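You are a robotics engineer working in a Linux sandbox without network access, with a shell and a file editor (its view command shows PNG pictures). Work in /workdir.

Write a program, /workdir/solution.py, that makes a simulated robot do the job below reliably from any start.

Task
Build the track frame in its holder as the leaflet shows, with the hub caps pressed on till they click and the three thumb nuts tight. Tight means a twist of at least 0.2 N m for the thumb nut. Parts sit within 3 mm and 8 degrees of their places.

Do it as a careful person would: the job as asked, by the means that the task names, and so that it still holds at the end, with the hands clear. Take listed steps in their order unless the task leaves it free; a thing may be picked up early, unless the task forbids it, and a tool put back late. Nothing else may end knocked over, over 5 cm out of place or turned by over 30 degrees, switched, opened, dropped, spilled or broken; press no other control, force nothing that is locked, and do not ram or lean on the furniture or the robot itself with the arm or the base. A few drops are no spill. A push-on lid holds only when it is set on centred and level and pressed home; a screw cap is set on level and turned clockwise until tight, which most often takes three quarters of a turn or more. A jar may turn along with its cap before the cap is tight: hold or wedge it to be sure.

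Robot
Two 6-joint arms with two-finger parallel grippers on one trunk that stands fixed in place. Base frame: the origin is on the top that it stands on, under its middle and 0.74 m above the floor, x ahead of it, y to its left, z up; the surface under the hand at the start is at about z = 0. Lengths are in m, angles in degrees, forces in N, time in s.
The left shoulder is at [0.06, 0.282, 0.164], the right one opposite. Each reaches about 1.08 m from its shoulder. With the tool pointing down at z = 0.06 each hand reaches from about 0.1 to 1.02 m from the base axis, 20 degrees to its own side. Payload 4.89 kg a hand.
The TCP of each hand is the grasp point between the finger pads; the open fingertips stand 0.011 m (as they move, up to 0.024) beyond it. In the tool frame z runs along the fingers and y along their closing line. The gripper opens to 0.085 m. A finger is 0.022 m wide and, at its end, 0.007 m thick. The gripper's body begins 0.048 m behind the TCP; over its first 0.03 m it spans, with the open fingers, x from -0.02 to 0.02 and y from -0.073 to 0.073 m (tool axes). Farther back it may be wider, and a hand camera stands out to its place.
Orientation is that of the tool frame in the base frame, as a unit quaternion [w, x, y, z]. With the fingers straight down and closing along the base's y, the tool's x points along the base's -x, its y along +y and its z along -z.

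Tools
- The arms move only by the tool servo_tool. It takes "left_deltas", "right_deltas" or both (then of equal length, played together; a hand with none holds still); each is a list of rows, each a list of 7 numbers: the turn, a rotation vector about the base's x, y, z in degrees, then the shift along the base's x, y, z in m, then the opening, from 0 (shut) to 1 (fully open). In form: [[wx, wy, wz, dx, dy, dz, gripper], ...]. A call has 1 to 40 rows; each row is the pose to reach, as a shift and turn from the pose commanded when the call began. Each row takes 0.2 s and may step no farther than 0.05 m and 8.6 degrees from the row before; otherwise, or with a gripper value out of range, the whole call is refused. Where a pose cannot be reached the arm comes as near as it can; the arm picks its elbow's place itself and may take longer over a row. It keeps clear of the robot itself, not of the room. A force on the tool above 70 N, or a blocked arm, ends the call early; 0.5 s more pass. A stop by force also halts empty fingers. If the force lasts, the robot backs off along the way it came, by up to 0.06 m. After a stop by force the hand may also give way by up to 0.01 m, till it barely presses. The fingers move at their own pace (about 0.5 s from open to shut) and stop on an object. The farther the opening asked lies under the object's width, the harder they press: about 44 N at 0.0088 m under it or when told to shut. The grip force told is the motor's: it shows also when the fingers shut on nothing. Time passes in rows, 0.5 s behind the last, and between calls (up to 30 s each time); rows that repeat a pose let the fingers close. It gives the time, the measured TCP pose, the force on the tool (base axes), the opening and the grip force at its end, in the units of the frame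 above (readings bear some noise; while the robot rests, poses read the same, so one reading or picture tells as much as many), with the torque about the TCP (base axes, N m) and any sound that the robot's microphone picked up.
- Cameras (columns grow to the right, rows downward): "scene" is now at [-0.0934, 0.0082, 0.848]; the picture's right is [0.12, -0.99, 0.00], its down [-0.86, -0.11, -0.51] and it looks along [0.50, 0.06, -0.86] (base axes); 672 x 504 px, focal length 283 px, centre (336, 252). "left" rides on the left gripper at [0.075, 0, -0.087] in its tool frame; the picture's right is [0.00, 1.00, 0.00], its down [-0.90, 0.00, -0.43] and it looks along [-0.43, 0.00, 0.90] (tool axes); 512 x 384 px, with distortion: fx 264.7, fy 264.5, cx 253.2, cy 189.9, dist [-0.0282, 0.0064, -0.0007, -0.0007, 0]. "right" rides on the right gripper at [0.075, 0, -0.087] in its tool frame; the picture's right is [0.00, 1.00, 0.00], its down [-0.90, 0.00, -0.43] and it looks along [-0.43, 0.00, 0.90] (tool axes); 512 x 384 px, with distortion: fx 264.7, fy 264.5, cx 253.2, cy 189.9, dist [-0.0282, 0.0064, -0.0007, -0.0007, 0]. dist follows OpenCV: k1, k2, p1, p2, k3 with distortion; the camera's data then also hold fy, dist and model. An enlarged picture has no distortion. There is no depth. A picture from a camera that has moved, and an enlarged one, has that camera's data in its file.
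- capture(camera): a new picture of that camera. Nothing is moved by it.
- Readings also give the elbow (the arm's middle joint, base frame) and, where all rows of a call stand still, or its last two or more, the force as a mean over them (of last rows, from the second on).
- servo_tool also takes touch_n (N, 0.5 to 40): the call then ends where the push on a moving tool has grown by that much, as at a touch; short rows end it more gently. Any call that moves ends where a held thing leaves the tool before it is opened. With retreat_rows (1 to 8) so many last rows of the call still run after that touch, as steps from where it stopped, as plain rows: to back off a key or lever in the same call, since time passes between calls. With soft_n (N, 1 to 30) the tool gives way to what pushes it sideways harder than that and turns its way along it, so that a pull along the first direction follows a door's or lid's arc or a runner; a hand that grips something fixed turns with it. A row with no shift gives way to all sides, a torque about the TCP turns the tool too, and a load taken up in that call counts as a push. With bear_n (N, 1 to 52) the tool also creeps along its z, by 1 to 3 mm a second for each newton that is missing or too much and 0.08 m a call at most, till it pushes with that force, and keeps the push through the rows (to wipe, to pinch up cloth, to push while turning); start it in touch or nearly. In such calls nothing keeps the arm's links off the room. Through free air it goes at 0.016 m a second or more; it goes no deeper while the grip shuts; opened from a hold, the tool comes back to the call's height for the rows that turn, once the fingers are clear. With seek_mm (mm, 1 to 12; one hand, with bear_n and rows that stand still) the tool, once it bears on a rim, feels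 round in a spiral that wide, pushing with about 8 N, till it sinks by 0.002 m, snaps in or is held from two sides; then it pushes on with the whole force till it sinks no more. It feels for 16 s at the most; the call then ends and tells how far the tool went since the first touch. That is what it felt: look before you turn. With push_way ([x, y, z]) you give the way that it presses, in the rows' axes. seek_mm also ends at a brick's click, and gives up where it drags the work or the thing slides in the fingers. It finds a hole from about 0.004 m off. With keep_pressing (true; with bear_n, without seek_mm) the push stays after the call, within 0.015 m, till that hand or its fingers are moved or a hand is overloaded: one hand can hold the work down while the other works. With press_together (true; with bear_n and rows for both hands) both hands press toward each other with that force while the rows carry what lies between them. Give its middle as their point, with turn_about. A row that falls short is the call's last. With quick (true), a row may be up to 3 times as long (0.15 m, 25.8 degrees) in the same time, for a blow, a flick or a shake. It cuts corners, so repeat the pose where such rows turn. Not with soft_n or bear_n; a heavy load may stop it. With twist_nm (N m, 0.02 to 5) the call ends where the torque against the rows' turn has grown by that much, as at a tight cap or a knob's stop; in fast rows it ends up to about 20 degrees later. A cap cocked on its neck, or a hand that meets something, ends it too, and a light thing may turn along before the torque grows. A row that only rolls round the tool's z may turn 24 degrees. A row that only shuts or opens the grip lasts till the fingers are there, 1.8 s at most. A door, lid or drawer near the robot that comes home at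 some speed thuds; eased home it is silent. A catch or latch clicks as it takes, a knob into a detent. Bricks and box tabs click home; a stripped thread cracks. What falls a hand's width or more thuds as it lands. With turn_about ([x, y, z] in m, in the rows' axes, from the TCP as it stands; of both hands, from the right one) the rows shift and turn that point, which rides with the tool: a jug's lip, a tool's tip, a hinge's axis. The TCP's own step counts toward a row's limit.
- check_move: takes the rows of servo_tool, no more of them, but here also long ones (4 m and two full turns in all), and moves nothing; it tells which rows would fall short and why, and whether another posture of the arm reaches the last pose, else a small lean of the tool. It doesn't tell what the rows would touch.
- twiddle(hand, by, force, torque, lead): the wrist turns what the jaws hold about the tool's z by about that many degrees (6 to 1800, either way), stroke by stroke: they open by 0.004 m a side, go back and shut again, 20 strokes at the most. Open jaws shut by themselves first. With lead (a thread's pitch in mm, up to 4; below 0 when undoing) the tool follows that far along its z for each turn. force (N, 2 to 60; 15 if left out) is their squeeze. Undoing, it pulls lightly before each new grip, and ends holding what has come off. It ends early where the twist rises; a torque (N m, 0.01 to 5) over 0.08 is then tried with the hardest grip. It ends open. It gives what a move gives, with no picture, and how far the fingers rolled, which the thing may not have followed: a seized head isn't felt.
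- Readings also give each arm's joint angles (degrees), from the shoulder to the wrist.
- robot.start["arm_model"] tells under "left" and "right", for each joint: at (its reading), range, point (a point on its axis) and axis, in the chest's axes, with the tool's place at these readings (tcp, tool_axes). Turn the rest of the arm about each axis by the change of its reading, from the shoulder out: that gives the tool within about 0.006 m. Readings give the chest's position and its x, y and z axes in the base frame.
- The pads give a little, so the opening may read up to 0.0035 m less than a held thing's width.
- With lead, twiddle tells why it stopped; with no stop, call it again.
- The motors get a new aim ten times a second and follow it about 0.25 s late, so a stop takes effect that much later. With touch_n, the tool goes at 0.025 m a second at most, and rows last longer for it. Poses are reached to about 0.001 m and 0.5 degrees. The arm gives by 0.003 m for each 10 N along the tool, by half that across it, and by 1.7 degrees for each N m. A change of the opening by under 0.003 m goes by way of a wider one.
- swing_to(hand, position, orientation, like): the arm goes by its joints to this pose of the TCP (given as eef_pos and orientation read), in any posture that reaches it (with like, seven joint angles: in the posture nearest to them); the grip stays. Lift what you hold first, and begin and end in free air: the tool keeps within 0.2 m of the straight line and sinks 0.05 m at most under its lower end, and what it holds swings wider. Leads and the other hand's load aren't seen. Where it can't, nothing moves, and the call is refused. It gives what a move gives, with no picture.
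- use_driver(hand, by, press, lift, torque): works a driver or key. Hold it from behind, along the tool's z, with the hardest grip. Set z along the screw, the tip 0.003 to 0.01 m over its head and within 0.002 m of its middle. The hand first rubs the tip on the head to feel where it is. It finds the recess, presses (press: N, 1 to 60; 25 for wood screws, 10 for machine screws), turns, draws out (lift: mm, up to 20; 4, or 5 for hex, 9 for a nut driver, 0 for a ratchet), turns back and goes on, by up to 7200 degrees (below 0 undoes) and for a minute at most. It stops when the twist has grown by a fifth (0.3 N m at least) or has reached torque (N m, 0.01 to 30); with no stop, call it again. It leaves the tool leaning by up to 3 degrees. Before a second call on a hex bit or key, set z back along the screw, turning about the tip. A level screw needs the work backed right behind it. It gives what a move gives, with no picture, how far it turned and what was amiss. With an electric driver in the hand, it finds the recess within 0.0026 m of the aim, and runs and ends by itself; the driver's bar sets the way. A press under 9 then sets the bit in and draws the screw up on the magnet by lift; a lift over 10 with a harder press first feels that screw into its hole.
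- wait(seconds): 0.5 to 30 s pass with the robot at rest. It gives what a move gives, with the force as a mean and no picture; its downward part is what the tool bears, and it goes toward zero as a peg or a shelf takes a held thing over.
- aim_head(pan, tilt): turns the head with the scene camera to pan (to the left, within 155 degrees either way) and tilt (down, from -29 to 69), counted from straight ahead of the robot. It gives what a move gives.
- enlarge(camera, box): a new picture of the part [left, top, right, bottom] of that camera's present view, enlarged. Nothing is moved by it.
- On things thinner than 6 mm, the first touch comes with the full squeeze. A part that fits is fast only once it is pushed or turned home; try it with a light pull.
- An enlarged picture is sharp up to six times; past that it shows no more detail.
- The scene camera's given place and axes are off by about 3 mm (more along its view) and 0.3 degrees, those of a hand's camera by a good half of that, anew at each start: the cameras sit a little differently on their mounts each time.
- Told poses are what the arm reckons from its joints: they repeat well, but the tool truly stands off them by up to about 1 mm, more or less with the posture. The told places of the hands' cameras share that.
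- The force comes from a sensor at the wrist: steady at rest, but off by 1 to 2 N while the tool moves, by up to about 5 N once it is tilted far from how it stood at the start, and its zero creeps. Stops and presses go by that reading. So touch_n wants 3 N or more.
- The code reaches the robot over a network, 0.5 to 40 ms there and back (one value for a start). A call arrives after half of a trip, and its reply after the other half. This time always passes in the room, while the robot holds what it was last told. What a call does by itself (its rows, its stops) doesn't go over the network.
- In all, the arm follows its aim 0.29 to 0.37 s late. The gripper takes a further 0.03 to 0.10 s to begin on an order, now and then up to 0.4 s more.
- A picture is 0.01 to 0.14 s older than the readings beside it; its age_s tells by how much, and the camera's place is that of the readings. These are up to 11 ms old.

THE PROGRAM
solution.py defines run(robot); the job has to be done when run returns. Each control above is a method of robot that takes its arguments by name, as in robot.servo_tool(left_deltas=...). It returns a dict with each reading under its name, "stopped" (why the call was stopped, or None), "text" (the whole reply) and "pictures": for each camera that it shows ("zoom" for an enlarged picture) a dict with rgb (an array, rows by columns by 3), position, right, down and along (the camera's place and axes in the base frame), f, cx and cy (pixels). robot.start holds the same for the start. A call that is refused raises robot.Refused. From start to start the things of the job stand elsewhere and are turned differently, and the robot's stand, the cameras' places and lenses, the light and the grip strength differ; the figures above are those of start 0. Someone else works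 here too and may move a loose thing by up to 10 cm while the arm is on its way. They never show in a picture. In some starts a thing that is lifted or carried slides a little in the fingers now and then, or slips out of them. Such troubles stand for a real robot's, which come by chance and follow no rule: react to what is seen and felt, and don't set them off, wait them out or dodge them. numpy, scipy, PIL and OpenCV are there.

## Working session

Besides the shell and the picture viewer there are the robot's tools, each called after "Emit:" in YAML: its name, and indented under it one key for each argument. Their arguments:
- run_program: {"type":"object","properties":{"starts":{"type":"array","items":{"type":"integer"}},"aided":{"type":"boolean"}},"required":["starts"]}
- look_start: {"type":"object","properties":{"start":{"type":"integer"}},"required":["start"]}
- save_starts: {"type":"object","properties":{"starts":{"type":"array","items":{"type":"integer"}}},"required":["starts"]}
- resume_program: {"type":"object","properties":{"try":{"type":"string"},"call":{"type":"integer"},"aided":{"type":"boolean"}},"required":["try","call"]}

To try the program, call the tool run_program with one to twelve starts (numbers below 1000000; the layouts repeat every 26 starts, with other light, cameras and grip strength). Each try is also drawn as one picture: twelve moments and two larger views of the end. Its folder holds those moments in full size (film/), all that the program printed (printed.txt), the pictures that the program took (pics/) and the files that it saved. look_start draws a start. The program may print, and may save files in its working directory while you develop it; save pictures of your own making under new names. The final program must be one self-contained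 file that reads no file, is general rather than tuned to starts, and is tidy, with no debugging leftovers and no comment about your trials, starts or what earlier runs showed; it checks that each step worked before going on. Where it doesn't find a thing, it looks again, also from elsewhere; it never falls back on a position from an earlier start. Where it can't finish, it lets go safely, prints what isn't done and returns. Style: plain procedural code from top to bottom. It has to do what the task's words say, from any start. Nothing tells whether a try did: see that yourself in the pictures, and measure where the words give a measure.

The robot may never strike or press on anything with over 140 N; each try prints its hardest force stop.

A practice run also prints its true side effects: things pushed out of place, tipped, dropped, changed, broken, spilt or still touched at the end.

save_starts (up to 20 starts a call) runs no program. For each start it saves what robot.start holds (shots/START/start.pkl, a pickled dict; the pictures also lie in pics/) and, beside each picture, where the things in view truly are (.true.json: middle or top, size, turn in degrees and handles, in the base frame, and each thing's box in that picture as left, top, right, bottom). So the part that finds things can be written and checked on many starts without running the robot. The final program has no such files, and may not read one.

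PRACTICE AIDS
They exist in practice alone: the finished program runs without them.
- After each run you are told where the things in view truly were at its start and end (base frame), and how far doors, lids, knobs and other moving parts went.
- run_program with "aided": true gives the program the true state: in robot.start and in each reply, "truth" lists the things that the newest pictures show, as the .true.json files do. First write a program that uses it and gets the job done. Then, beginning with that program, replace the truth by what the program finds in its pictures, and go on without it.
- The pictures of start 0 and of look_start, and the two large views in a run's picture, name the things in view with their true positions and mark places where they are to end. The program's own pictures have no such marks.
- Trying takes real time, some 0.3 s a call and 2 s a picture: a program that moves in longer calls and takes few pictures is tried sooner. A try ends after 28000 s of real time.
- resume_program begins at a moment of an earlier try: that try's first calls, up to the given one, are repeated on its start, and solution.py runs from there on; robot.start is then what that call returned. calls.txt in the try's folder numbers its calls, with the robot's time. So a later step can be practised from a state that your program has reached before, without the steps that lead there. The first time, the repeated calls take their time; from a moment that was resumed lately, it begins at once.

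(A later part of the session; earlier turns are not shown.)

```bash
cd /workdir/dev; cat p1_head.py p2_edges.py
```

```text
"""Build the track frame in its holder, step by step as the leaflet shows."""
import cv2
import numpy as np
from scipy.spatial.transform import Rotation

MM = 0.001
UP = np.array([0.0, 0.0, 1.0])
SIDE = {'left': 1, 'right': -1}
OTHER = {'left': 'right', 'right': 'left'}
DOWN = np.diag([-1.0, 1.0, -1.0])

# The kit, in mm. The frame's own x points to its far side and its y to the idler; heights count from the table.
STUDS = [(10, -95), (10, 0), (10, 95)]
ROLLER_PINS = [(-20, y) for y in (-88, -44, 0, 44, 88)]
TOP_PINS = [(20, -48), (20, 48)]
IDLER_SHAFT, SPROCKET_SHAFT = (0, 152), (0, -152)
PIN_TOPS = {**dict.fromkeys(STUDS, 60), **dict.fromkeys(ROLLER_PINS + TOP_PINS, 50), IDLER_SHAFT: 51.5, SPROCKET_SHAFT: 51.5}

# The leaflet's steps in their order: the part, the pin that it goes on and the height of its foot there.
STEPS = ([('sleeve', pin, 20) for pin in STUDS] + [('roller', pin, 20) for pin in ROLLER_PINS]
         + [('top roller', pin, 20) for pin in TOP_PINS] + [('idler', IDLER_SHAFT, 20), ('sprocket', SPROCKET_SHAFT, 20)]
         + [('cap', SPROCKET_SHAFT, 45), ('cap', IDLER_SHAFT, 45), ('plate', (0, 0), 45)] + [('nut', pin, 51) for pin in STUDS])

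# A shape is told in its own axes, from its foot. Its edges are 'rings' (z, radius) round its z, 'marks'
# (x, y, z, radius), straight 'lines' and the 'sides' (z0, z1, radius) of round walls; 'solid' lists
# (z0, z1, inner radius, outer radius). 'grip' is its width between the pads, 'tip' the fingertips' height on it.
HEXAGON = [(6.1 * np.cos(k * np.pi / 3), 6.1 * np.sin(k * np.pi / 3)) for k in range(7)]
PARTS = {
    'sleeve': dict(height=25, radius=6, grip=12, tip=13, either_way=True,
                   solid=[(0, 25, 3.3, 6)], sides=[(0, 25, 6)],
                   rings=[(24.6, 6), (25, 4.1), (24.2, 3.3), (0.4, 6), (0, 4.1), (0.8, 3.3)]),
    'roller': dict(height=24, radius=13, grip=26, tip=11, either_way=True,
                   solid=[(0, 2.5, 3.3, 13), (2.5, 21.5, 3.3, 11), (21.5, 24, 3.3, 13)], sides=[(4, 20, 11)],
                   rings=[(23.5, 13), (24, 4.2), (23.2, 3.3), (0.5, 13), (0, 4.2), (0.8, 3.3)]),
    'top roller': dict(height=24, radius=9, grip=18, tip=11, either_way=True,
                       solid=[(0, 3, 3.3, 9), (3, 21, 3.3, 8), (21, 24, 3.3, 9)], sides=[(4, 20, 8)],
                       rings=[(23.5, 9), (24, 4.1), (23.2, 3.3), (0.5, 9), (0, 4.1), (0.8, 3.3)]),
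    'idler': dict(height=24, radius=29, grip=58, tip=5, either_way=True,
                  solid=[(0, 24, 23, 26), (4, 20, 5.3, 26), (8.5, 15.5, 5.3, 29), (0, 24, 5.3, 9)],
                  sides=[(0, 8.5, 26), (15.5, 24, 26), (8.5, 15.5, 29)],
                  rings=[(24, 26), (24, 22.5), (23.2, 5.3), (24, 9), (15.5, 29), (8.5, 29),
                         (0, 26), (0, 22.5), (0.8, 5.3), (0, 9)]),
    'sprocket': dict(height=24, radius=28.5, grip=56, tip=5, either_way=True,
                     solid=[(0, 24, 5.5, 21), (8, 16, 5.5, 25)], sides=[(17, 24, 21), (0, 7, 21)],
                     rings=[(23.7, 21), (0.3, 21)]),
    'cap': dict(height=15, radius=10, grip=20, tip=3, either_way=False,
                solid=[(0, 12, 3, 10), (9, 12, 0, 10), (12, 13.3, 0, 8.5), (13.3, 14.5, 0, 7)], sides=[(0, 12, 10)],
                rings=[(12, 10), (0.7, 10), (0, 3.7)]),
    'nut': dict(height=14, radius=13, grip=25.8, tip=3, either_way=False,
                solid=[(0, 4, 3.2, 6.5), (4, 14, 3.2, 12.7)], sides=[(4, 14, 12.8), (0, 4, 6.5)],
                rings=[(13.6, 12.7), (14, 4.0), (4.4, 12.7), (0.2, 6.5), (0, 3.8)]),
    'plate': dict(height=6, size=(58, 224, 6), grip=58, tip=-4, either_way=False, spacing=4,
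                  marks=[(x, y, 6, 3.15) for x, y in STUDS] + [(x, y, 6, 3.5) for x, y in ROLLER_PINS + TOP_PINS],
                  lines=[((-29, -110, 6), (-29, 110, 6)), ((29, -60, 6), (29, 60, 6))]),
}
HEX_BORE = dict(PARTS['sprocket'], spacing=0.4,
                lines=[((*a, z), (*b, z)) for z in (0, 24) for a, b in zip(HEXAGON, HEXAGON[1:])])
PINS = dict(height=0, marks=[(x, y, top - drop, r) for (x, y), top in PIN_TOPS.items() for drop, r in ((0, 2.1), (0.9, 3))])
PIN = dict(height=0, rings=[(0, 2.1), (-0.9, 3)], sides=[(-6, -1, 3)])


# ---------------------------------------------------------------- small geometry

def unit(v):
    v = np.asarray(v, float)
    return v / np.linalg.norm(v, axis=-1, keepdims=True)


def turn(axis, degrees):
    return Rotation.from_rotvec(np.radians(degrees) * np.asarray(axis, float)).as_matrix()


def rotvec(R):
    return Rotation.from_matrix(R).as_rotvec(degrees=True)


def heading(degrees):
    return np.array([np.cos(np.radians(degrees)), np.sin(np.radians(degrees)), 0.0])


def wrap(degrees, period=360.0):
    return (degrees + period / 2) % period - period / 2


def angle_between(a, b):
    return np.degrees(np.arccos(np.clip(np.dot(a, b), -1, 1)))


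def axes_along(axis):
    """Some axes whose z is this axis."""
    first = unit(np.cross(axis, (1.0, 0, 0) if abs(axis[0]) < 0.8 else (0, 1.0, 0)))
    return np.column_stack([first, np.cross(axis, first), axis])


def yaw_of(axes):
    return np.degrees(np.arctan2(axes[1, 0], axes[0, 0]))


def tool_axes(yaw, tilt):
    """Fingers down, leant by tilt about their closing line; at yaw 0 the camera is on the robot's side."""
    return Rotation.from_euler('ZY', np.stack([yaw, tilt], -1), degrees=True).as_matrix() @ DOWN


def box_between(low, high):
    """A box is (middle, axes, half sizes); this one is given by two corners in mm."""
    low, high = np.array(low, float) * MM, np.array(high, float) * MM
    return (low + high) / 2, np.eye(3), np.abs(high - low) / 2


def placed(box, origin, axes):
    return origin + axes @ box[0], axes @ box[1], box[2]

# ---------------------------------------------------------------- pictures and edges
# A view is a dict: rgb, eye (the camera's place), axes (columns right, down, along), f and centre.

WIDEST_SHIFT = 120


def project(view, points):
    local = (np.asarray(points, float) - view['eye']) @ view['axes']
    return view['centre'] + view['f'] * local[..., :2] / np.maximum(local[..., 2:], 1e-3)


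def rays(view, pixels):
    flat = (np.asarray(pixels, float) - view['centre']) / view['f']
    return np.concatenate([flat, np.ones_like(flat[..., :1])], -1) @ view['axes'].T


def onto_level(view, pixels, z):
    ray = rays(view, pixels)
    return view['eye'] + ray * (z - view['eye'][2]) / ray[..., 2:]


def inside(view, pixels, margin=0):
    rows, columns = view['rgb'].shape[:2]
    return ((pixels[..., 0] >= margin) & (pixels[..., 0] <= columns - 1 - margin)
            & (pixels[..., 1] >= margin) & (pixels[..., 1] <= rows - 1 - margin))


def pick_pixels(image, pixels):
    pixels = np.asarray(pixels, np.float32)
    return cv2.remap(image, pixels[..., 0], pixels[..., 1], cv2.INTER_LINEAR, borderMode=cv2.BORDER_REPLICATE)


def gradients(view):
    if 'gradients' not in view:
        image = np.sqrt(cv2.GaussianBlur(view['rgb'].astype(np.float32), (0, 0), 1.0) + 4)
        view['gradients'] = [cv2.Sobel(image, cv2.CV_32F, 1 - k, k, scale=1 / 8) for k in (0, 1)]
    return view['gradients']


def edge_strength(gx, gy, nx, ny):
    """How strong an edge with this normal is; edges that run another way count for little."""
    across = np.sqrt(((gx * nx + gy * ny) ** 2).mean(-1))
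    along = np.sqrt(((gy * nx - gx * ny) ** 2).mean(-1))
    return np.maximum(across - 0.6 * along, 0)


def hidden_by_box(eye, points, box):
    """Whether the line from the eye to each point passes through a box (middle, axes, half sizes)."""
    middle, axes, half = box
    start = (eye - middle) @ axes
    step = (points - eye) @ axes
    step = np.where(np.abs(step) < 1e-9, 1e-9, step)
    a, b = (-half - start) / step, (half - start) / step
    enter, leave = np.minimum(a, b).max(-1), np.maximum(a, b).min(-1)
    return (enter < leave) & (enter < 1) & (leave > 0)


def circle(middle, radius, count):
    angles = np.linspace(0, 2 * np.pi, count, endpoint=False)
    out = np.column_stack([np.cos(angles), np.sin(angles), 0 * angles])
    return middle + radius * out, np.cross(UP, out)


def segment(start, end, spacing):
    run = np.subtract(end, start, dtype=float)
    shares = np.linspace(0.1, 0.9, int(np.linalg.norm(run) / spacing) + 2)[:, None]
    return start + shares * run, np.tile(unit(run), (len(shares), 1))


def outline(view, shape, middle, axes):
    """The edges of a body that this view shows: points, their pixels and their normals there."""
    foot = middle - axes[:, 2] * shape['height'] / 2 * MM
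    eye = (view['eye'] - foot) @ axes / MM
    pieces = [circle((0, 0, z), r, int(np.clip(r * 7, 32, 84))) for z, r in shape.get('rings', ())]
    pieces += [circle((x, y, z), r, 20) for x, y, z, r in shape.get('marks', ())]
    pieces += [segment(a, b, shape['spacing']) for a, b in shape.get('lines', ())]
    for z0, z1, r in shape.get('sides', ()):
        away = np.hypot(eye[0], eye[1])
        for sign in (-1, 1) if away > 1.3 * r else ():
            out = r * heading(np.degrees(np.arctan2(eye[1], eye[0]) + sign * np.arccos(r / away)))
            pieces.append(segment(out + UP * z0, out + UP * z1, 0.9))
    points, tangents = (np.vstack(column) for column in zip(*pieces))
    march = points + np.geomspace(0.8, 60, 22)[:, None, None] * unit(eye - points)
    z, r = march[..., 2], np.hypot(march[..., 0], march[..., 1])
    seen = np.ones(len(points), bool)
    for z0, z1, inner, outer in shape.get('solid', ()):
        seen &= ~((z > z0 + 0.05) & (z < z1 - 0.05) & (r > inner + 0.9 * (inner > 0)) & (r < outer - 0.25)).any(0)
    points, tangents = foot + points @ axes.T * MM, tangents @ axes.T
    for box in view.get('blocks', ()):
        seen &= ~hidden_by_box(view['eye'], points, box)
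    pixels = project(view, points)
    along = project(view, points + tangents * 1e-4) - pixels
    normals = np.stack([-along[:, 1], along[:, 0]], 1) / (np.linalg.norm(along, axis=1, keepdims=True) + 1e-9)
    seen &= inside(view, pixels, 3)
    return points[seen], pixels[seen], normals[seen]


def coarser(view, middle, grain):
    """The view with pixels of about grain (m) at this place, if its own are finer."""
    factor = int(grain * view['f'] / np.linalg.norm(middle - view['eye']) + 0.5)
    if factor <= 1:
        return view
    if factor not in view:
        rows, columns = np.array(view['rgb'].shape[:2]) // factor
        rgb = cv2.resize(view['rgb'][:rows * factor, :columns * factor], (columns, rows), interpolation=cv2.INTER_AREA)
        view[factor] = dict(rgb=rgb, eye=view['eye'], axes=view['axes'], f=view['f'] / factor,
                            centre=(view['centre'] + 0.5) / factor - 0.5, blocks=view.get('blocks', ()))
    return view[factor]


def match_map(view, pixels, normals, reach):
    """How much edge an outline finds in the picture for every shift of up to reach pixels."""
    if 'directed' not in view:
        gx, gy = gradients(view)
        maps = [edge_strength(gx, gy, np.float32(np.cos(a)), np.float32(np.sin(a))) for a in np.arange(8) * np.pi / 8]
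        view['directed'] = [cv2.copyMakeBorder(cv2.GaussianBlur(m / (m + np.float32(0.1)), (0, 0), 0.8),
                                               *[WIDEST_SHIFT] * 4, cv2.BORDER_CONSTANT) for m in maps]
    bins = np.round(np.arctan2(normals[:, 1], normals[:, 0]) / (np.pi / 8)).astype(int) % 8
    total = np.zeros((2 * reach + 1, 2 * reach + 1), np.float32)
    for (u, v), k in zip(np.round(pixels).astype(int) + WIDEST_SHIFT - reach, bins):
        total += view['directed'][k][v:v + 2 * reach + 1, u:u + 2 * reach + 1]
    return total


def best_place(views, shape, middle, axes, spans, grain=0.0004):
    """Tries the body at all shifts within spans (rows, m, either way). Returns the best middle and its score."""
    steps = [np.linspace(-1, 1, 2 * int(np.linalg.norm(span) / grain + 0.5) + 1) for span in spans]
    shifts = np.stack(np.meshgrid(*steps), -1).reshape(-1, len(spans)) @ np.array(spans)
    score, count = np.zeros(len(shifts)), 0
    for view in views:
        view = coarser(view, middle, grain)
        points, pixels, normals = outline(view, shape, middle, axes)
        if len(points) >= 12:
            moves = np.round(project(view, points.mean(0) + shifts) - project(view, points.mean(0))).astype(int)
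            reach = min(np.abs(moves).max(), WIDEST_SHIFT)
            moves = np.clip(moves, -reach, reach) + reach
            score += match_map(view, pixels, normals, reach)[moves[:, 1], moves[:, 0]]
            count += len(points)
    return (middle + shifts[score.argmax()], score.max() / count) if count else (middle, 0.0)


def nearest_edges(view, pixels, normals, reach):
    """For each point the offset along its normal to the likeliest edge, and that edge's strength."""
    offsets = np.arange(-np.ceil(reach) - 1, np.ceil(reach) + 2)
    across = pixels[:, None] + offsets[None, :, None] * normals[:, None]
    gx, gy = (pick_pixels(g, across) for g in gradients(view))
    strength = edge_strength(gx, gy, normals[:, 0, None, None], normals[:, 1, None, None])
    before, here, after = strength[:, :-2], strength[:, 1:-1], strength[:, 2:]
    peak = np.where((here >= before) & (here > after), here, 0)
    best = (peak / (peak + 0.1) * np.exp(-(offsets[1:-1] / reach) ** 2)).argmax(1)
    rows = np.arange(len(pixels))
    a, b, c = before[rows, best], here[rows, best], after[rows, best]
    fine = np.clip(0.5 * (a - c) / np.minimum(a - 2 * b + c, -1e-9), -0.5, 0.5)
    return offsets[1:-1][best] + fine, peak[rows, best]


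def fit_body(views, shape, middle, axes, shifts, turns=(), reaches=(1.0, 0.7, 0.5, 0.35, 0.3)):
    """Moves a body until its outline lies on the edges in the views.

    shifts (m) and turns (rotation vectors, degrees) hold, as rows, the changes that are likely.
    Returns a dict: middle, axes, the share of the outline that was found and the count of its points.
    """
    shifts, turns = np.reshape(shifts, (-1, 3)), np.radians(np.reshape(turns, (-1, 3)))
    fit = dict(middle=middle, axes=axes, share=0.0, count=0)
    amounts = np.zeros(len(shifts) + len(turns))
    for reach in reaches:
        rows, gaps, weights, found = [], [], [], []
        for view in views:
            points, pixels, normals = outline(view, shape, fit['middle'], fit['axes'])
            if len(points) < 8:
                continue
            scale = view['f'] / np.linalg.norm(points.mean(0) - view['eye'])
            span = max(reach * MM * scale, 1.5)
            offset, strength = nearest_edges(view, pixels, normals, span)
            slope = np.stack([((project(view, points + e * 1e-5) - pixels) * normals).sum(1) for e in np.eye(3)], 1) / 1e-5
            rows.append(np.hstack([slope @ shifts.T, np.cross(points - fit['middle'], slope) @ turns.T]) / scale)
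            gaps.append(offset / scale)
            weights.append(strength / (strength + 0.06) / (1 + (offset / (0.5 * span)) ** 2))
            found.append(np.clip(strength / 0.06, 0, 1) * (np.abs(offset) < max(0.3 * MM * scale, 1.0)))
        if not rows:
            return dict(fit, share=0.0, count=0)
        rows, gaps, weights = np.vstack(rows), np.concatenate(gaps), np.concatenate(weights) / (0.5 * MM) ** 2
        normal = rows.T @ (rows * weights[:, None]) + np.eye(len(amounts))
        amounts += np.linalg.solve(normal, rows.T @ (weights * gaps) - amounts)
        fit = dict(middle=middle + amounts[:len(shifts)] @ shifts, share=float(np.concatenate(found).mean()),
                   axes=Rotation.from_rotvec(amounts[len(shifts):] @ turns).as_matrix() @ axes, count=len(gaps))
    return fit
```

```bash
cd /workdir/dev; cat p3_arm.py p4_move.py
```

```text
# ---------------------------------------------------------------- the robot's shape
# A pose is (x, y, z, yaw, tilt) of the TCP. A link is (one end, the other end, radius).

UPPER_ARM, FOREARM, SHOULDER_Z, WRIST_ASIDE, WRIST_AHEAD, WRIST_TO_TCP = 0.425, 0.392, 0.164, 0.1337, 0.1, 0.242
FULL_GAP = 0.085
HEAD_POST = [box_between((-50, -50, 0), (50, 50, 60)), box_between((-40, -40, 60), (40, 40, 110)),
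             box_between((-90, -28, 110), (70, 28, 150)), box_between((-40, -18, 150), (15, 18, 330)),
             box_between((-90, -18, 330), (-10, 18, 560))]


def base_of(hand):
    return np.array([0.06, 0.42 * SIDE[hand], 0.0])


def tip_beyond(gap):
    """How far the fingertips stand beyond the TCP at this opening."""
    return float(np.interp(gap, (0, 0.012, 0.03, 0.045, 0.06, 0.085), (23.8, 24.2, 23.4, 21.7, 18.9, 11.0))) * MM


def finger_boxes(gap):
    tip, half = tip_beyond(gap) / MM, gap / 2 / MM
    return [box_between((-width, sign * (half + inner), tip - high), (width, sign * (half + outer), tip - low))
            for width, inner, outer, low, high in ((11, 0, 7, 0, 38), (11, 7, 14, 7, 40), (19, 2, 31, 37, 60))
            for sign in (-1, 1)]


def palm_boxes():
    return [box_between((-20, -73, -100), (20, 73, -35)), box_between((-55, -42, -150), (38, 42, -78)),
            box_between((38, -16, -122), (98, 16, -82))]


def surface_points(box, spacing):
    middle, axes, half = box
    grid = np.stack(np.meshgrid(*[np.linspace(-h, h, int(np.ceil(2 * h / spacing)) + 1) for h in half]), -1).reshape(-1, 3)
    return middle + grid[(np.abs(grid) > half - 1e-9).any(1)] @ axes.T


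def tool_points(gap):
    """Points on the gripper in its own frame, and the room that each needs."""
    groups = [surface_points(box, spacing) for box, spacing
              in zip(finger_boxes(gap) + palm_boxes(), (0.0075, 0.0075, 0.011, 0.011, 0.02, 0.02, 0.034, 0.047, 0.032))]
    room = np.repeat(np.array((0, 0, 0, 0, 2, 2, 5, 6, 6)) * MM, [len(g) for g in groups])
    return np.vstack(groups), room


def posture(hand, poses):
    """The arm's links, its heading, its last joint's angle and whether it reaches, for each of the poses."""
    side, base = SIDE[hand], base_of(hand)
    axes = tool_axes(poses[:, 3], poses[:, 4])
    wrist = poses[:, :3] - WRIST_TO_TCP * axes[:, :, 2]
    out = wrist - base
    ahead = np.sqrt(np.maximum(out[:, 0] ** 2 + out[:, 1] ** 2 - WRIST_ASIDE ** 2, 1e-6))
    facing = np.arctan2(out[:, 1], out[:, 0]) + side * np.arctan2(WRIST_ASIDE, ahead)
    forward = np.stack([np.cos(facing), np.sin(facing), 0 * facing], 1)
    inward = side * np.cross(forward, UP)
    spur = side * unit(np.cross(inward, axes[:, :, 2]))
    knee = wrist - WRIST_AHEAD * spur
    far, high = ((knee - base) * forward).sum(1), knee[:, 2] - SHOULDER_Z
    span = np.hypot(far, high)
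    bend = np.arccos(np.clip((span ** 2 - UPPER_ARM ** 2 - FOREARM ** 2) / (2 * UPPER_ARM * FOREARM), -1, 1))
    lean = np.arctan2(far, high) - np.arctan2(FOREARM * np.sin(bend), UPPER_ARM + FOREARM * np.cos(bend))
    shoulder = base + SHOULDER_Z * UP + 0 * forward
    elbow = shoulder + UPPER_ARM * (np.sin(lean)[:, None] * forward + np.cos(lean)[:, None] * UP)
    roll = np.degrees(np.arctan2((spur * axes[:, :, 1]).sum(1), -(spur * axes[:, :, 0]).sum(1)))
    links = [(base + 0 * forward, shoulder, 0.064), (shoulder, shoulder + 0.15 * inward, 0.064),
             (shoulder + 0.138 * inward, elbow + 0.138 * inward, 0.052), (elbow, elbow + 0.15 * inward, 0.064),
             (elbow, knee - 0.127 * inward, 0.046), (knee - 0.15 * inward, knee, 0.044),
             (knee - 0.02 * spur, wrist, 0.044), (wrist - 0.02 * axes[:, :, 2], wrist + 0.09 * axes[:, :, 2], 0.044)]
    reaches = ((ahead > 0.09) & (np.abs(facing) < np.radians(150)) & (np.abs(roll) < 168) & (lean > np.radians(-60))
               & (bend > np.radians(20)) & (bend < np.radians(160)) & (np.abs((inward * axes[:, :, 2]).sum(1)) < 0.9))
    return dict(links=links, axes=axes, facing=np.degrees(facing), roll=roll, reaches=reaches)


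def link_balls(links, count=7):
    """Balls along the links: their middles for each pose, and their radii."""
    shares = np.linspace(0, 1, count)[:, None]
    middles = np.concatenate([a[:, None] + shares * (b - a)[:, None] for a, b, _ in links], 1)
    return middles, np.repeat([radius for _, _, radius in links], count)


def from_link(points, link):
    a, b, radius = link
    run, offset = (b - a)[:, None], points - a[:, None]
    share = np.clip((offset * run).sum(-1) / (run * run).sum(-1), 0, 1)
    return np.linalg.norm(offset - share[..., None] * run, axis=-1) - radius


def from_solid(points, solid):
    """The distance of points from a box, or from a drum (middle, axis, (radius, half height))."""
    middle, axes, half = solid
    local = (points - middle) @ axes
    if len(half) == 2:
        local = np.stack([np.sqrt(np.maximum(((points - middle) ** 2).sum(-1) - local ** 2, 0)), local], -1)
    beyond = np.abs(local) - half
    return np.linalg.norm(np.maximum(beyond, 0), axis=-1) + np.minimum(beyond.max(-1), 0)


def drum(foot, radius, height):
    return np.asarray(foot, float) + UP * height / 2, UP, np.array([radius, height / 2])


def free_room(hand, poses, gap, solids, others, load=None):
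    """For each pose the least room (m, at most 0.02) that arm, hand and load have; below 0 they would hit.

    others are the other arm's links; load holds points of the carried part in the tool's frame.
    """
    arm = posture(hand, poses)
    points, need = tool_points(gap)
    if load is not None:
        points, need = np.vstack([points, load]), np.concatenate([need, np.zeros(len(load))])
    tool = poses[:, None, :3] + points @ arm['axes'].transpose(0, 2, 1)
    balls, radii = link_balls(arm['links'][2:])
    points, need = np.concatenate([tool, balls], 1), np.concatenate([need, radii + 0.012])
    room = np.where(arm['reaches'], 0.02, -1.0)
    room = np.minimum(room, (balls[..., 2] - radii).min(1) - 0.012)
    room = np.minimum(room, (tool[..., 2] - need[:tool.shape[1]]).min(1) * 10)
    near = np.concatenate([tool[:, ::3], balls[:, -21:]], 1)
    near_need = np.concatenate([need[:tool.shape[1]:3], radii[-21:]]) + 0.012
    for link in arm['links'][:3]:
        room = np.minimum(room, (from_link(near, link) - near_need).min(1))
    room = np.minimum(room, from_link(tool[:, ::3], arm['links'][4]).min(1) - 0.02)
    for link in others:
        room = np.minimum(room, (from_link(points[:, ::2], link) - need[::2]).min(1) - 0.025)
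    low, high = (points - need[:, None]).min(1), (points + need[:, None]).max(1)
    for solid in solids:
        size = np.linalg.norm(solid[2]) + 0.02
        close = (room > -0.01) & (solid[0] > low - size).all(1) & (solid[0] < high + size).all(1)
        if close.any():
            room[close] = np.minimum(room[close], (from_solid(points[close], solid) - need).min(1))
    return room

# ---------------------------------------------------------------- moving
# job is a dict with all that is known: the robot and its last reply, for each hand the pose that it is
# told to hold (aim), its opening and its load, and the solids and parts on the table.

def reading(job, hand, name):
    return np.array(job['reply'][f'{hand}_{name}'])


def measured(job, hand):
    w, x, y, z = reading(job, hand, 'orientation')
    return reading(job, hand, 'eef_pos'), Rotation.from_quat([x, y, z, w]).as_matrix()


def aimed(job, hand):
    position, axes = job['aim'][hand]
    return np.array([*position, *Rotation.from_matrix(axes @ DOWN).as_euler('ZYX', degrees=True)[:2]])


def lose_aim(job, hand):
    """After a stop the pose that the arm holds is known from readings alone."""
    job['aim'][hand], job['readings'][hand] = measured(job, hand), 1


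def mend_aim(job, hand):
    """Each move in free air lands with its own small error, so the readings are averaged."""
    job['readings'][hand] += 1
    share = 1 / job['readings'][hand]
    (position, axes), (read, read_axes) = job['aim'][hand], measured(job, hand)
    job['aim'][hand] = position + share * (read - position), turn(rotvec(read_axes @ axes.T), share) @ axes


def drive(job, hand, poses, **options):
    """Plays the poses as rows. Returns why the arm stopped early, or None."""
    for first in range(0, len(poses), 20):
        part = np.array(poses[first:first + 20])
        position, axes = job['aim'][hand]
        goals = tool_axes(part[:, 3], part[:, 4])
        opening = np.full(len(part), min(job['gap'][hand] / FULL_GAP, 1.0))
        rows = np.column_stack([rotvec(goals @ axes.T), part[:, :3] - position, opening])
        job['reply'] = job['robot'].servo_tool(**{hand + '_deltas': rows.tolist()}, **options)
        job['aim'][hand] = part[-1, :3], goals[-1]
        if job['reply']['stopped'] or 'bear_n' in options or 'soft_n' in options:
            lose_aim(job, hand)
        elif np.linalg.norm(measured(job, hand)[0] - part[-1, :3]) > 0.02:
            lose_aim(job, hand)
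            return 'fell short'
        if job['reply']['stopped']:
            return job['reply']['stopped']
    return None


def line(start, goal, step=0.045, swing=8.0):
    """Evenly spaced poses after start, up to goal."""
    change = goal - start
    change[3] = wrap(change[3])
    count = np.ceil(max(np.linalg.norm(change[:3]) / step, np.linalg.norm(change[3:]) / swing, 1))
    return start + np.arange(1, count + 1)[:, None] / count * change


def sweep(hand, start, goal, step=0.045, swing=8.0):
    """Like line, but round the arm's base, and turning the way that the last joint allows."""
    ends, base = np.array([start, goal]), base_of(hand)
    facing = posture(hand, ends)['facing']
    ends[:, 3] = facing + wrap(ends[:, 3] - facing)
    out = ends[:, :3] - base
    ends[:, 0], ends[:, 1] = np.hypot(out[:, 0], out[:, 1]), np.arctan2(out[:, 1], out[:, 0])
    change = ends[1] - ends[0]
    length = np.linalg.norm(change[:3] * (1, ends[:, 0].max(), 1))
    count = np.ceil(max(length / step, np.linalg.norm(change[3:]) / swing, 1))
    poses = ends[0] + np.arange(1, count + 1)[:, None] / count * change
    poses[:, :2] = base[:2] + poses[:, :1] * np.column_stack([np.cos(poses[:, 1]), np.sin(poses[:, 1])])
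    return poses


def moved(pose, shift):
    return np.concatenate([pose[..., :3] + shift, pose[..., 3:]], -1)


def backed(pose, distance):
    """The pose drawn back along the fingers."""
    return moved(pose, -distance * tool_axes(pose[..., 3], pose[..., 4])[..., 2])


def raised(pose, level):
    return backed(pose, max(level - pose[2], 0) / np.cos(np.radians(pose[4])))


def part_solid(part):
    shape = PARTS[part['kind']]
    if part['kind'] == 'plate':
        return part['middle'], part['axes'], np.array(shape['size']) / 2 * MM
    return part['middle'], part['axes'][:, 2], np.array([shape['radius'], shape['height'] / 2]) * MM


def arm_links(job, hand):
    """The links of an arm as it stands, with one more for its gripper."""
    pose = aimed(job, hand)[None]
    return posture(hand, pose)['links'] + [(backed(pose, 0.11)[:, :3], backed(pose, 0.04)[:, :3], 0.085)]


def room_at(job, hand, poses, gap=None, without=None):
    """The room at these poses for the hand with its load, or else with the given opening."""
    load = job['load'][hand]
    if gap is None:
        gap = job['gap'][hand] if load is None else load['gap']
    solids = job['solids'] + [part_solid(part) for part in job['parts'] if part is not without and part is not load]
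    return free_room(hand, poses, gap, solids, arm_links(job, OTHER[hand]), None if load is None else load['points'])


def route(job, hand, goal):
    """Legs of poses that lead to the goal clear of everything, as low as may be; None if there are none."""
    start = aimed(job, hand)
    needs = np.minimum(room_at(job, hand, np.array([start, goal])) - 0.001, 0.007)
    chance = np.random.default_rng(0)
    levels = (0.0, 0.06, 0.08, 0.1, 0.125, 0.16, 0.2, 0.26, 0.33)
    for trial in range(250):
        level = levels[trial] if trial < len(levels) else chance.uniform(0.05, 0.12 + trial * 0.001)
        stops = [raised(start, level), raised(goal, level)]
        if trial >= len(levels):
            direct = sweep(hand, *stops)
            via = direct[chance.integers(len(direct))] + chance.normal(size=5) * (0.07, 0.07, 0.03, 25, 8)
            via[2], via[4] = max(via[2], level), via[4] * chance.uniform()
            stops.insert(1, via)
        fine = np.vstack([sweep(hand, a, b, 0.012, 4.0) for a, b in zip(stops, stops[1:])])
        if room_at(job, hand, fine[::4]).min() < 0.007 or room_at(job, hand, fine).min() < 0.007:
            continue
        if (np.abs(np.diff(posture(hand, fine)['roll'])) > 30).any():
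            continue
        if all(room_at(job, hand, line(a, b, 0.01)).min() >= need
               for (a, b), need in zip(((start, stops[0]), (stops[-1], goal)), needs)):
            legs = [(start, stops[0])] + list(zip(stops, stops[1:])) + [(stops[-1], goal)]
            return [line(a, b) if k in (0, len(legs) - 1) else sweep(hand, a, b)
                    for k, (a, b) in enumerate(legs) if np.abs(a - b).max() > 1e-4]
    return None


def travel(job, hand, goal):
    """Takes the hand through free air to the goal. Returns None, or why it is not there."""
    legs = route(job, hand, np.array(goal, float))
    if legs is None:
        return 'no way'
    for leg in legs:
        stopped = drive(job, hand, leg)
        if stopped:
            return stopped
        mend_aim(job, hand)
    return None if np.linalg.norm(measured(job, hand)[0] - goal[:3]) < 0.004 else 'fell short'


def shift(job, hand, by, step=0.045, **options):
    start = aimed(job, hand)
    return drive(job, hand, line(start, moved(start, by), step), **options)


def set_gap(job, hand, gap):
    """Opens or shuts the fingers where the hand stands, and returns the gap that they reach."""
    job['gap'][hand] = gap
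    drive(job, hand, [aimed(job, hand)] * 2)
    return float(reading(job, hand, 'finger_gap'))
```

```bash
cd /workdir/dev; cat p5_map.py dv.py load.py sv.py; cat /tmp/t6.py
```

```text
# ---------------------------------------------------------------- the table from above
# A map is a picture of one level, 1 mm to the pixel, whose rows run along x and whose columns run along y.

LEVEL = np.eye(3)[:2]
BOARD = [box_between((-50, -75, 0), (50, 75, 8))] + [box_between((22, y - 4, 8), (32, y + 4, 19)) for y in (-48, 0, 48)]
MAP_CORNER, MAP_SIZE = np.array([-0.15, -0.85]), (1100, 1700)
MAP_X, MAP_Y = np.meshgrid(*[corner + np.arange(size, dtype=np.float32) * np.float32(MM)
                             for corner, size in zip(MAP_CORNER.tolist(), MAP_SIZE)], indexing='ij')


def disc(width):
    return cv2.getStructuringElement(cv2.MORPH_ELLIPSE, (width, width))


def opened(mask, width):
    return cv2.morphologyEx(mask.astype(np.uint8), cv2.MORPH_OPEN, disc(width)) > 0


def closed(mask, width):
    return cv2.morphologyEx(mask.astype(np.uint8), cv2.MORPH_CLOSE, disc(width)) > 0


def largest_patch(mask):
    count, labels, stats, _ = cv2.connectedComponentsWithStats(mask.astype(np.uint8))
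    return labels == 1 + stats[1:, cv2.CC_STAT_AREA].argmax() if count > 1 else mask


def under(box, margin=0.0):
    """The map's pixels that lie under a level box."""
    middle, axes, half = box
    x, y = MAP_X - np.float32(middle[0]), MAP_Y - np.float32(middle[1])
    return np.all([np.abs(x * np.float32(axes[0, k]) + y * np.float32(axes[1, k])) < half[k] + margin for k in (0, 1)], 0)


def paint_out(mask, view, points):
    """Clears the part of a picture's mask that the convex body with these points covers."""
    points = points[(points - view['eye']) @ view['axes'][:, 2] > 0.01]
    if len(points) > 2:
        pixels = np.clip(project(view, points), -20000, 20000)
        cv2.fillConvexPoly(mask, cv2.convexHull(np.round(pixels).astype(np.int32)), 0)


def robot_bodies(job):
    """Convex clouds of points that cover the robot as it stands."""
    ball = unit(surface_points(box_between((-1, -1, -1), (1, 1, 1)), 0.5 * MM))
    bodies = [surface_points(box, 0.02) for box in HEAD_POST]
    for hand in SIDE:
        for a, b, radius in posture(hand, aimed(job, hand)[None])['links'][1:]:
            bodies.append(np.vstack([a + share * (b - a) + (radius + 0.008) * ball for share in np.linspace(0, 1, 6)]))
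        rim = circle(base_of(hand), 1, 24)[0] - base_of(hand)
        bodies.append(base_of(hand) + np.vstack([rim * 0.076, rim * 0.076 + UP * 0.02, rim * 0.062 + UP * 0.22]))
        for middle, axes, half in finger_boxes(float(reading(job, hand, 'finger_gap'))) + palm_boxes()[:2]:
            bodies.append(surface_points(placed((middle, axes, half + 0.002), *measured(job, hand)), 0.01))
    return bodies


def level_map(views, bodies, z):
    """Lays the views onto the level z. Returns that map, and which of its pixels the robot does not hide."""
    image, clear = np.zeros((*MAP_SIZE, 3), np.uint8), np.zeros(MAP_SIZE, bool)
    for view in views:
        lens = np.array([[view['f'], 0, view['centre'][0]], [0, view['f'], view['centre'][1]], [0, 0, 1]])
        warp = lens @ view['axes'].T @ np.column_stack([(0, MM, 0), (MM, 0, 0), (*MAP_CORNER, z) - view['eye']])
        mask = np.full(view['rgb'].shape[:2], 255, np.uint8)
        for body in bodies:
            paint_out(mask, view, body)
        way = dict(M=warp, dsize=MAP_SIZE[::-1], flags=cv2.INTER_LINEAR | cv2.WARP_INVERSE_MAP)
        ahead = warp[2, 0] * np.arange(MAP_SIZE[1]) + warp[2, 1] * np.arange(MAP_SIZE[0])[:, None] + warp[2, 2] > 0.02
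        use = (cv2.warpPerspective(mask, **way) == 255) & ahead
        image[use] = cv2.warpPerspective(view['rgb'], **way)[use]
        clear |= use
    return image, clear


def colour_classes(image, clear):
    """Masks of the map by colour. Tints are taken against the blue table's, which cancels the light's own."""
    logs = np.log(cv2.GaussianBlur(image, (0, 0), 0.8).astype(np.float32) + 12)
    light, red, green = logs.mean(2), logs[..., 0] - logs[..., 2], logs[..., 1] - logs[..., 2]
    bluish = clear & (red < -0.15) & (green - red < 0.4)
    if not bluish.any():
        bluish = clear | True
    light, red, green = (tint - np.median(tint[bluish][::7]) for tint in (light, red, green))
    blue = clear & (np.abs(red) < 0.2) & (np.abs(green - red / 2) < 0.07) & (light > -0.9)
    weight = cv2.blur(blue.astype(np.float32), (101, 101))
    local = light - cv2.blur(light * blue, (101, 101)) / np.maximum(weight, 0.05)
    masks = dict(table=blue & (local > -0.6), dark=local < -0.6, red=(red > 1.0) & (green < 0.45 * red),
                 yellow=(red > 1.45) & (green > 0.55 * red), wood=(red > 0.7) & (red < 1.55) & (green > 0.5 * red),
                 white=(red > 0.25) & (red < 0.85) & (local > 0.1))
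    return dict({name: mask & clear for name, mask in masks.items()}, clear=clear, light=light)


def best_rectangle(score, size, border):
    """The middle and yaw of the rectangle (mm) whose inside stands out most against its border, and by how much."""
    small = cv2.resize(score.astype(np.float32), None, fx=1 / 4, fy=1 / 4, interpolation=cv2.INTER_AREA)
    span = int(np.hypot(*size) / 8 + border / 2)
    x, y = np.mgrid[-span:span + 1, -span:span + 1] * 4.0
    best = (-np.inf, None, None)
    for yaw in np.arange(-90, 90, 2.0):
        c, s, _ = heading(yaw)
        beyond = np.maximum(np.abs(c * x + s * y) - size[0] / 2, np.abs(c * y - s * x) - size[1] / 2)
        within = np.clip(0.5 - beyond / 4, 0, 1)
        around = (beyond < border) * (1 - within)
        found = cv2.filter2D(small, -1, within / within.sum() - around / around.sum(), borderType=cv2.BORDER_CONSTANT)
        if found.max() > best[0]:
            best = found.max(), np.array(np.unravel_index(found.argmax(), found.shape)), yaw
    return MAP_CORNER + (best[1] * 4 + 1.5) * MM, best[2], best[0]


def frame_point(job, pin, height):
    return job['frame'][0] + job['frame'][1] @ np.array([*pin, height]) * MM


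def find_frame(job, views, colours):
    """The frame is the dark strip on the white holder; its pins tell which way round it lies."""
    middle, yaw, _ = best_rectangle(-1.0 * colours['white'], (58, 330), 14)
    fits = []
    for axes in (turn(UP, yaw), turn(UP, yaw + 180)):
        start, _ = best_place(views, PINS, np.array([*middle, 0]), axes, LEVEL * 0.012, 0.0007)
        fits.append(fit_body(views, PINS, start, axes, LEVEL * 0.003, [UP * 2], (2.0, 1.5, 1.0, 0.7, 0.5)))
    best = max(fits, key=lambda fit: fit['share'])
    job['frame'] = best['middle'], best['axes']
    return best['share'] > 0.4


def find_leaflet(job, colours):
    """The leaflet's sloping face and the stand behind it, from the line on which its foot meets the table."""
    beyond = (MAP_X > job['frame'][0][0] + 0.075) & (MAP_X < job['table'][1][0] - 0.03) & under(table_box(job), -0.01)
    sheet = largest_patch(opened(closed(colours['white'] & beyond, 9), 15))
    columns = np.flatnonzero(sheet.any(0))
    if len(columns) < 200:
        return []
    middle = columns[len(columns) // 6:-len(columns) // 6]
    foot = sheet[:, middle].argmax(0)
    half = len(middle) // 2
    slope = np.median((foot[-half:] - foot[:half]) / (middle[-half:] - middle[:half]))
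    start = np.median(foot - slope * middle)
    along = columns[sheet[np.round(start + slope * columns + 6).astype(int), columns]]
    column = (along.min() + along.max()) / 2
    origin = np.array([*(MAP_CORNER + np.array([start + slope * column, column]) * MM), 0]) - (0.003, 0, 0)
    axes = turn(UP, -np.degrees(np.arctan(slope)))
    return [placed(box_between((-2, -213, -5), (9, 213, 308)), origin, axes @ turn((0, 1, 0), 29.4)),
            placed(box_between((60, -213, 0), (195, 213, 100)), origin, axes),
            placed(box_between((120, -213, 0), (195, 213, 210)), origin, axes)]


def table_box(job):
    low, high = job['table']
    return box_between((*low / MM, -20), (*high / MM, 0))


def find_fixtures(job, views):
    """Finds the table, the frame, the leaflet and the parts board. Returns whether the frame was found."""
    colours = colour_classes(*level_map(views, robot_bodies(job), 0.012))
    table = largest_patch(opened(colours['table'], 15))
    low, high = np.percentile(np.column_stack([MAP_X[table], MAP_Y[table]])[::5], (0.05, 99.95), axis=0)
    job['table'] = low, high
    if not find_frame(job, views, colours):
        return False
    wall, side = high[0] / MM + 5, low[1] / MM
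    job['room'] = HEAD_POST + [drum(base_of(hand), 0.076, 0.025) for hand in SIDE] + [
        box_between((wall, -1500, 0), (wall + 300, 1500, 1500)),
        box_between((0, side - 600, 0), (wall, side - 30, 15)),
        box_between((200, side - 600, 0), (wall, side - 130, 110)),
        box_between((wall - 240, side - 600, 0), (wall, side - 110, 330))]
    job['leaflet'] = find_leaflet(job, colours)
    middle, yaw, contrast = best_rectangle(colours['wood'] & under(table_box(job), -0.01), (100, 150), 10)
    job['board'] = [placed(box, np.array([*middle, 0]), turn(UP, yaw)) for box in BOARD] if contrast > 0.4 else []
    return True
import glob,json,os
from load import load,sheet
_src=''.join(open(f).read() for f in sorted(glob.glob(os.path.dirname(os.path.abspath(__file__))+'/p[0-9]*_*.py')))
exec(compile(_src,'sol','exec'))
def lv(path):
    p=load(path)
    A=np.stack([p['right'],p['down'],p['along']],1); u,_,vt=np.linalg.svd(A)
    rgb=p['rgb']; f=p['f']; c=np.array([p['cx'],p['cy']])-0.5
    if 'dist' in p:
        K=np.array([[f,0,c[0]],[0,p['fy'],c[1]],[0,0,1]]); K2=K.copy(); K2[1,1]=f
        rgb=cv2.undistort(rgb,K,p['dist'],None,K2)
    return dict(rgb=rgb,eye=p['position'],axes=u@vt,f=f,centre=c)
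def draw(view,shape,m,a,col=(0,255,0),im=None,scale=1):
    im=cv2.resize(view['rgb'],None,fx=scale,fy=scale,interpolation=cv2.INTER_CUBIC) if im is None else im
    _,px,_=outline(view,shape,m,a if np.ndim(a)==2 else axes_along(a))
    for u,v in np.round((px+0.5)*scale-0.5).astype(int): im[v:v+1,u:u+1]=col
    return im
def crop(view,im,m,half,scale=1,out=None):
    u,v=(project(view,m)+.5)*scale; r=int(half*view['f']/np.linalg.norm(m-view['eye'])*scale)
    c=cv2.getRectSubPix(im,(2*r,2*r),(float(round(u))+.5,float(round(v))+.5))
    return cv2.resize(c,(out,out),interpolation=cv2.INTER_NEAREST if out>2*r else cv2.INTER_AREA) if out else c
import json,numpy as np,cv2
def load(path):
    path=path.replace('.png','').replace('.json','')
    d=json.load(open(path+'.json'))
    d={k:(np.array(v) if isinstance(v,list) else v) for k,v in d.items()}
    d['rgb']=cv2.imread(path+'.png')[:,:,::-1].copy()
    return d
def sheet(ims,cols,out,scale=1):
    ims=[cv2.resize(i,None,fx=scale,fy=scale,interpolation=cv2.INTER_AREA if scale<1 else cv2.INTER_CUBIC) if scale!=1 else i for i in ims]
    h=max(i.shape[0] for i in ims); w=max(i.shape[1] for i in ims)
    rows=(len(ims)+cols-1)//cols
    o=np.zeros((rows*h,cols*w,3),np.uint8)
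    for k,i in enumerate(ims):
        if i.ndim==2: i=np.dstack([i]*3)
        o[k//cols*h:k//cols*h+i.shape[0],k%cols*w:k%cols*w+i.shape[1]]=i
    cv2.imwrite(out,o[:,:,::-1])
# offline helpers: rebuild survey view sets of run 006
from dv import *
def fakejob(poses,gap=.085):
    job=dict(reply={},aim={},solids=[],parts=[])
    for h,p in zip(SIDE,poses):
        A=tool_axes(float(p[3]),float(p[4])); q=Rotation.from_matrix(A).as_quat()
        job['aim'][h]=(np.array(p[:3],float),A)
        job['reply'].update({h+'_eef_pos':list(p[:3]),h+'_orientation':[q[3],*q[:3]],h+'_finger_gap':gap})
    return job
def scene006(s):
    return [lv(f'/workdir/runs/006_start{s}/pics/00{k}_zoom') for k in range(4,10)], fakejob([[.4,.4,.3,0,0],[.4,-.4,.3,0,0]])
def show(c):
    o=np.zeros((*MAP_SIZE,3),np.uint8); o[c['clear']]=(255,0,255)
    for k,col in (('table',(60,90,140)),('white',(255,255,255)),('wood',(150,110,60)),('dark',(0,0,0)),('yellow',(255,220,0)),('red',(255,0,0))): o[c[k]]=col
    o[~c['clear']]=(0,80,0)
    return o[::-1,::-1]
import sys; sys.path.insert(0,'/workdir/dev')
from sv import *
import time,json
ims=[]
def wire(im,view,bx,s,col=(0,255,0)):
    P=surface_points(bx,0.003); loc=np.abs((P-bx[0])@bx[1]); P=P[(loc>bx[2]-1e-6).sum(1)>=2]
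    for u,w in ((project(view,P)+.5)*s).astype(int): cv2.circle(im,(int(u),int(w)),0,col,-1)
for s in range(1,13):
    views,job=scene006(s); t=time.time()
    wide=lv(f'/workdir/runs/006_start{s}/pics/003_scene')
    ok=find_fixtures(job,[wide]+views)
    print(s,ok,job['frame'][0].round(4),round(yaw_of(job['frame'][1]),2),((job['table'][0]-job['frame'][0][:2]).round(3),(job['table'][1]-job['frame'][0][:2]).round(3)),job['leaflet'][1][0].round(3)[:2]-(.031,0),round(yaw_of(job['leaflet'][1][1]),1),job['board'][0][0].round(3)[:2],yaw_of(job['board'][0][1]).round(),round(time.time()-t,1))
    if s in (2,6):
        for k in (1,2):
            v=views[k]; im=cv2.resize(v['rgb'],None,fx=1.5,fy=1.5)
            for bx in job['leaflet'][:1]+job['board']+[placed(box_between((-62,-198,0),(52,198,12)),*job['frame']),placed(box_between((-29,-172,12),(29,172,20)),*job['frame'])]: wire(im,v,bx,1.5)
            ims.append(im)
sheet(ims,2,'/tmp/a.png')
```

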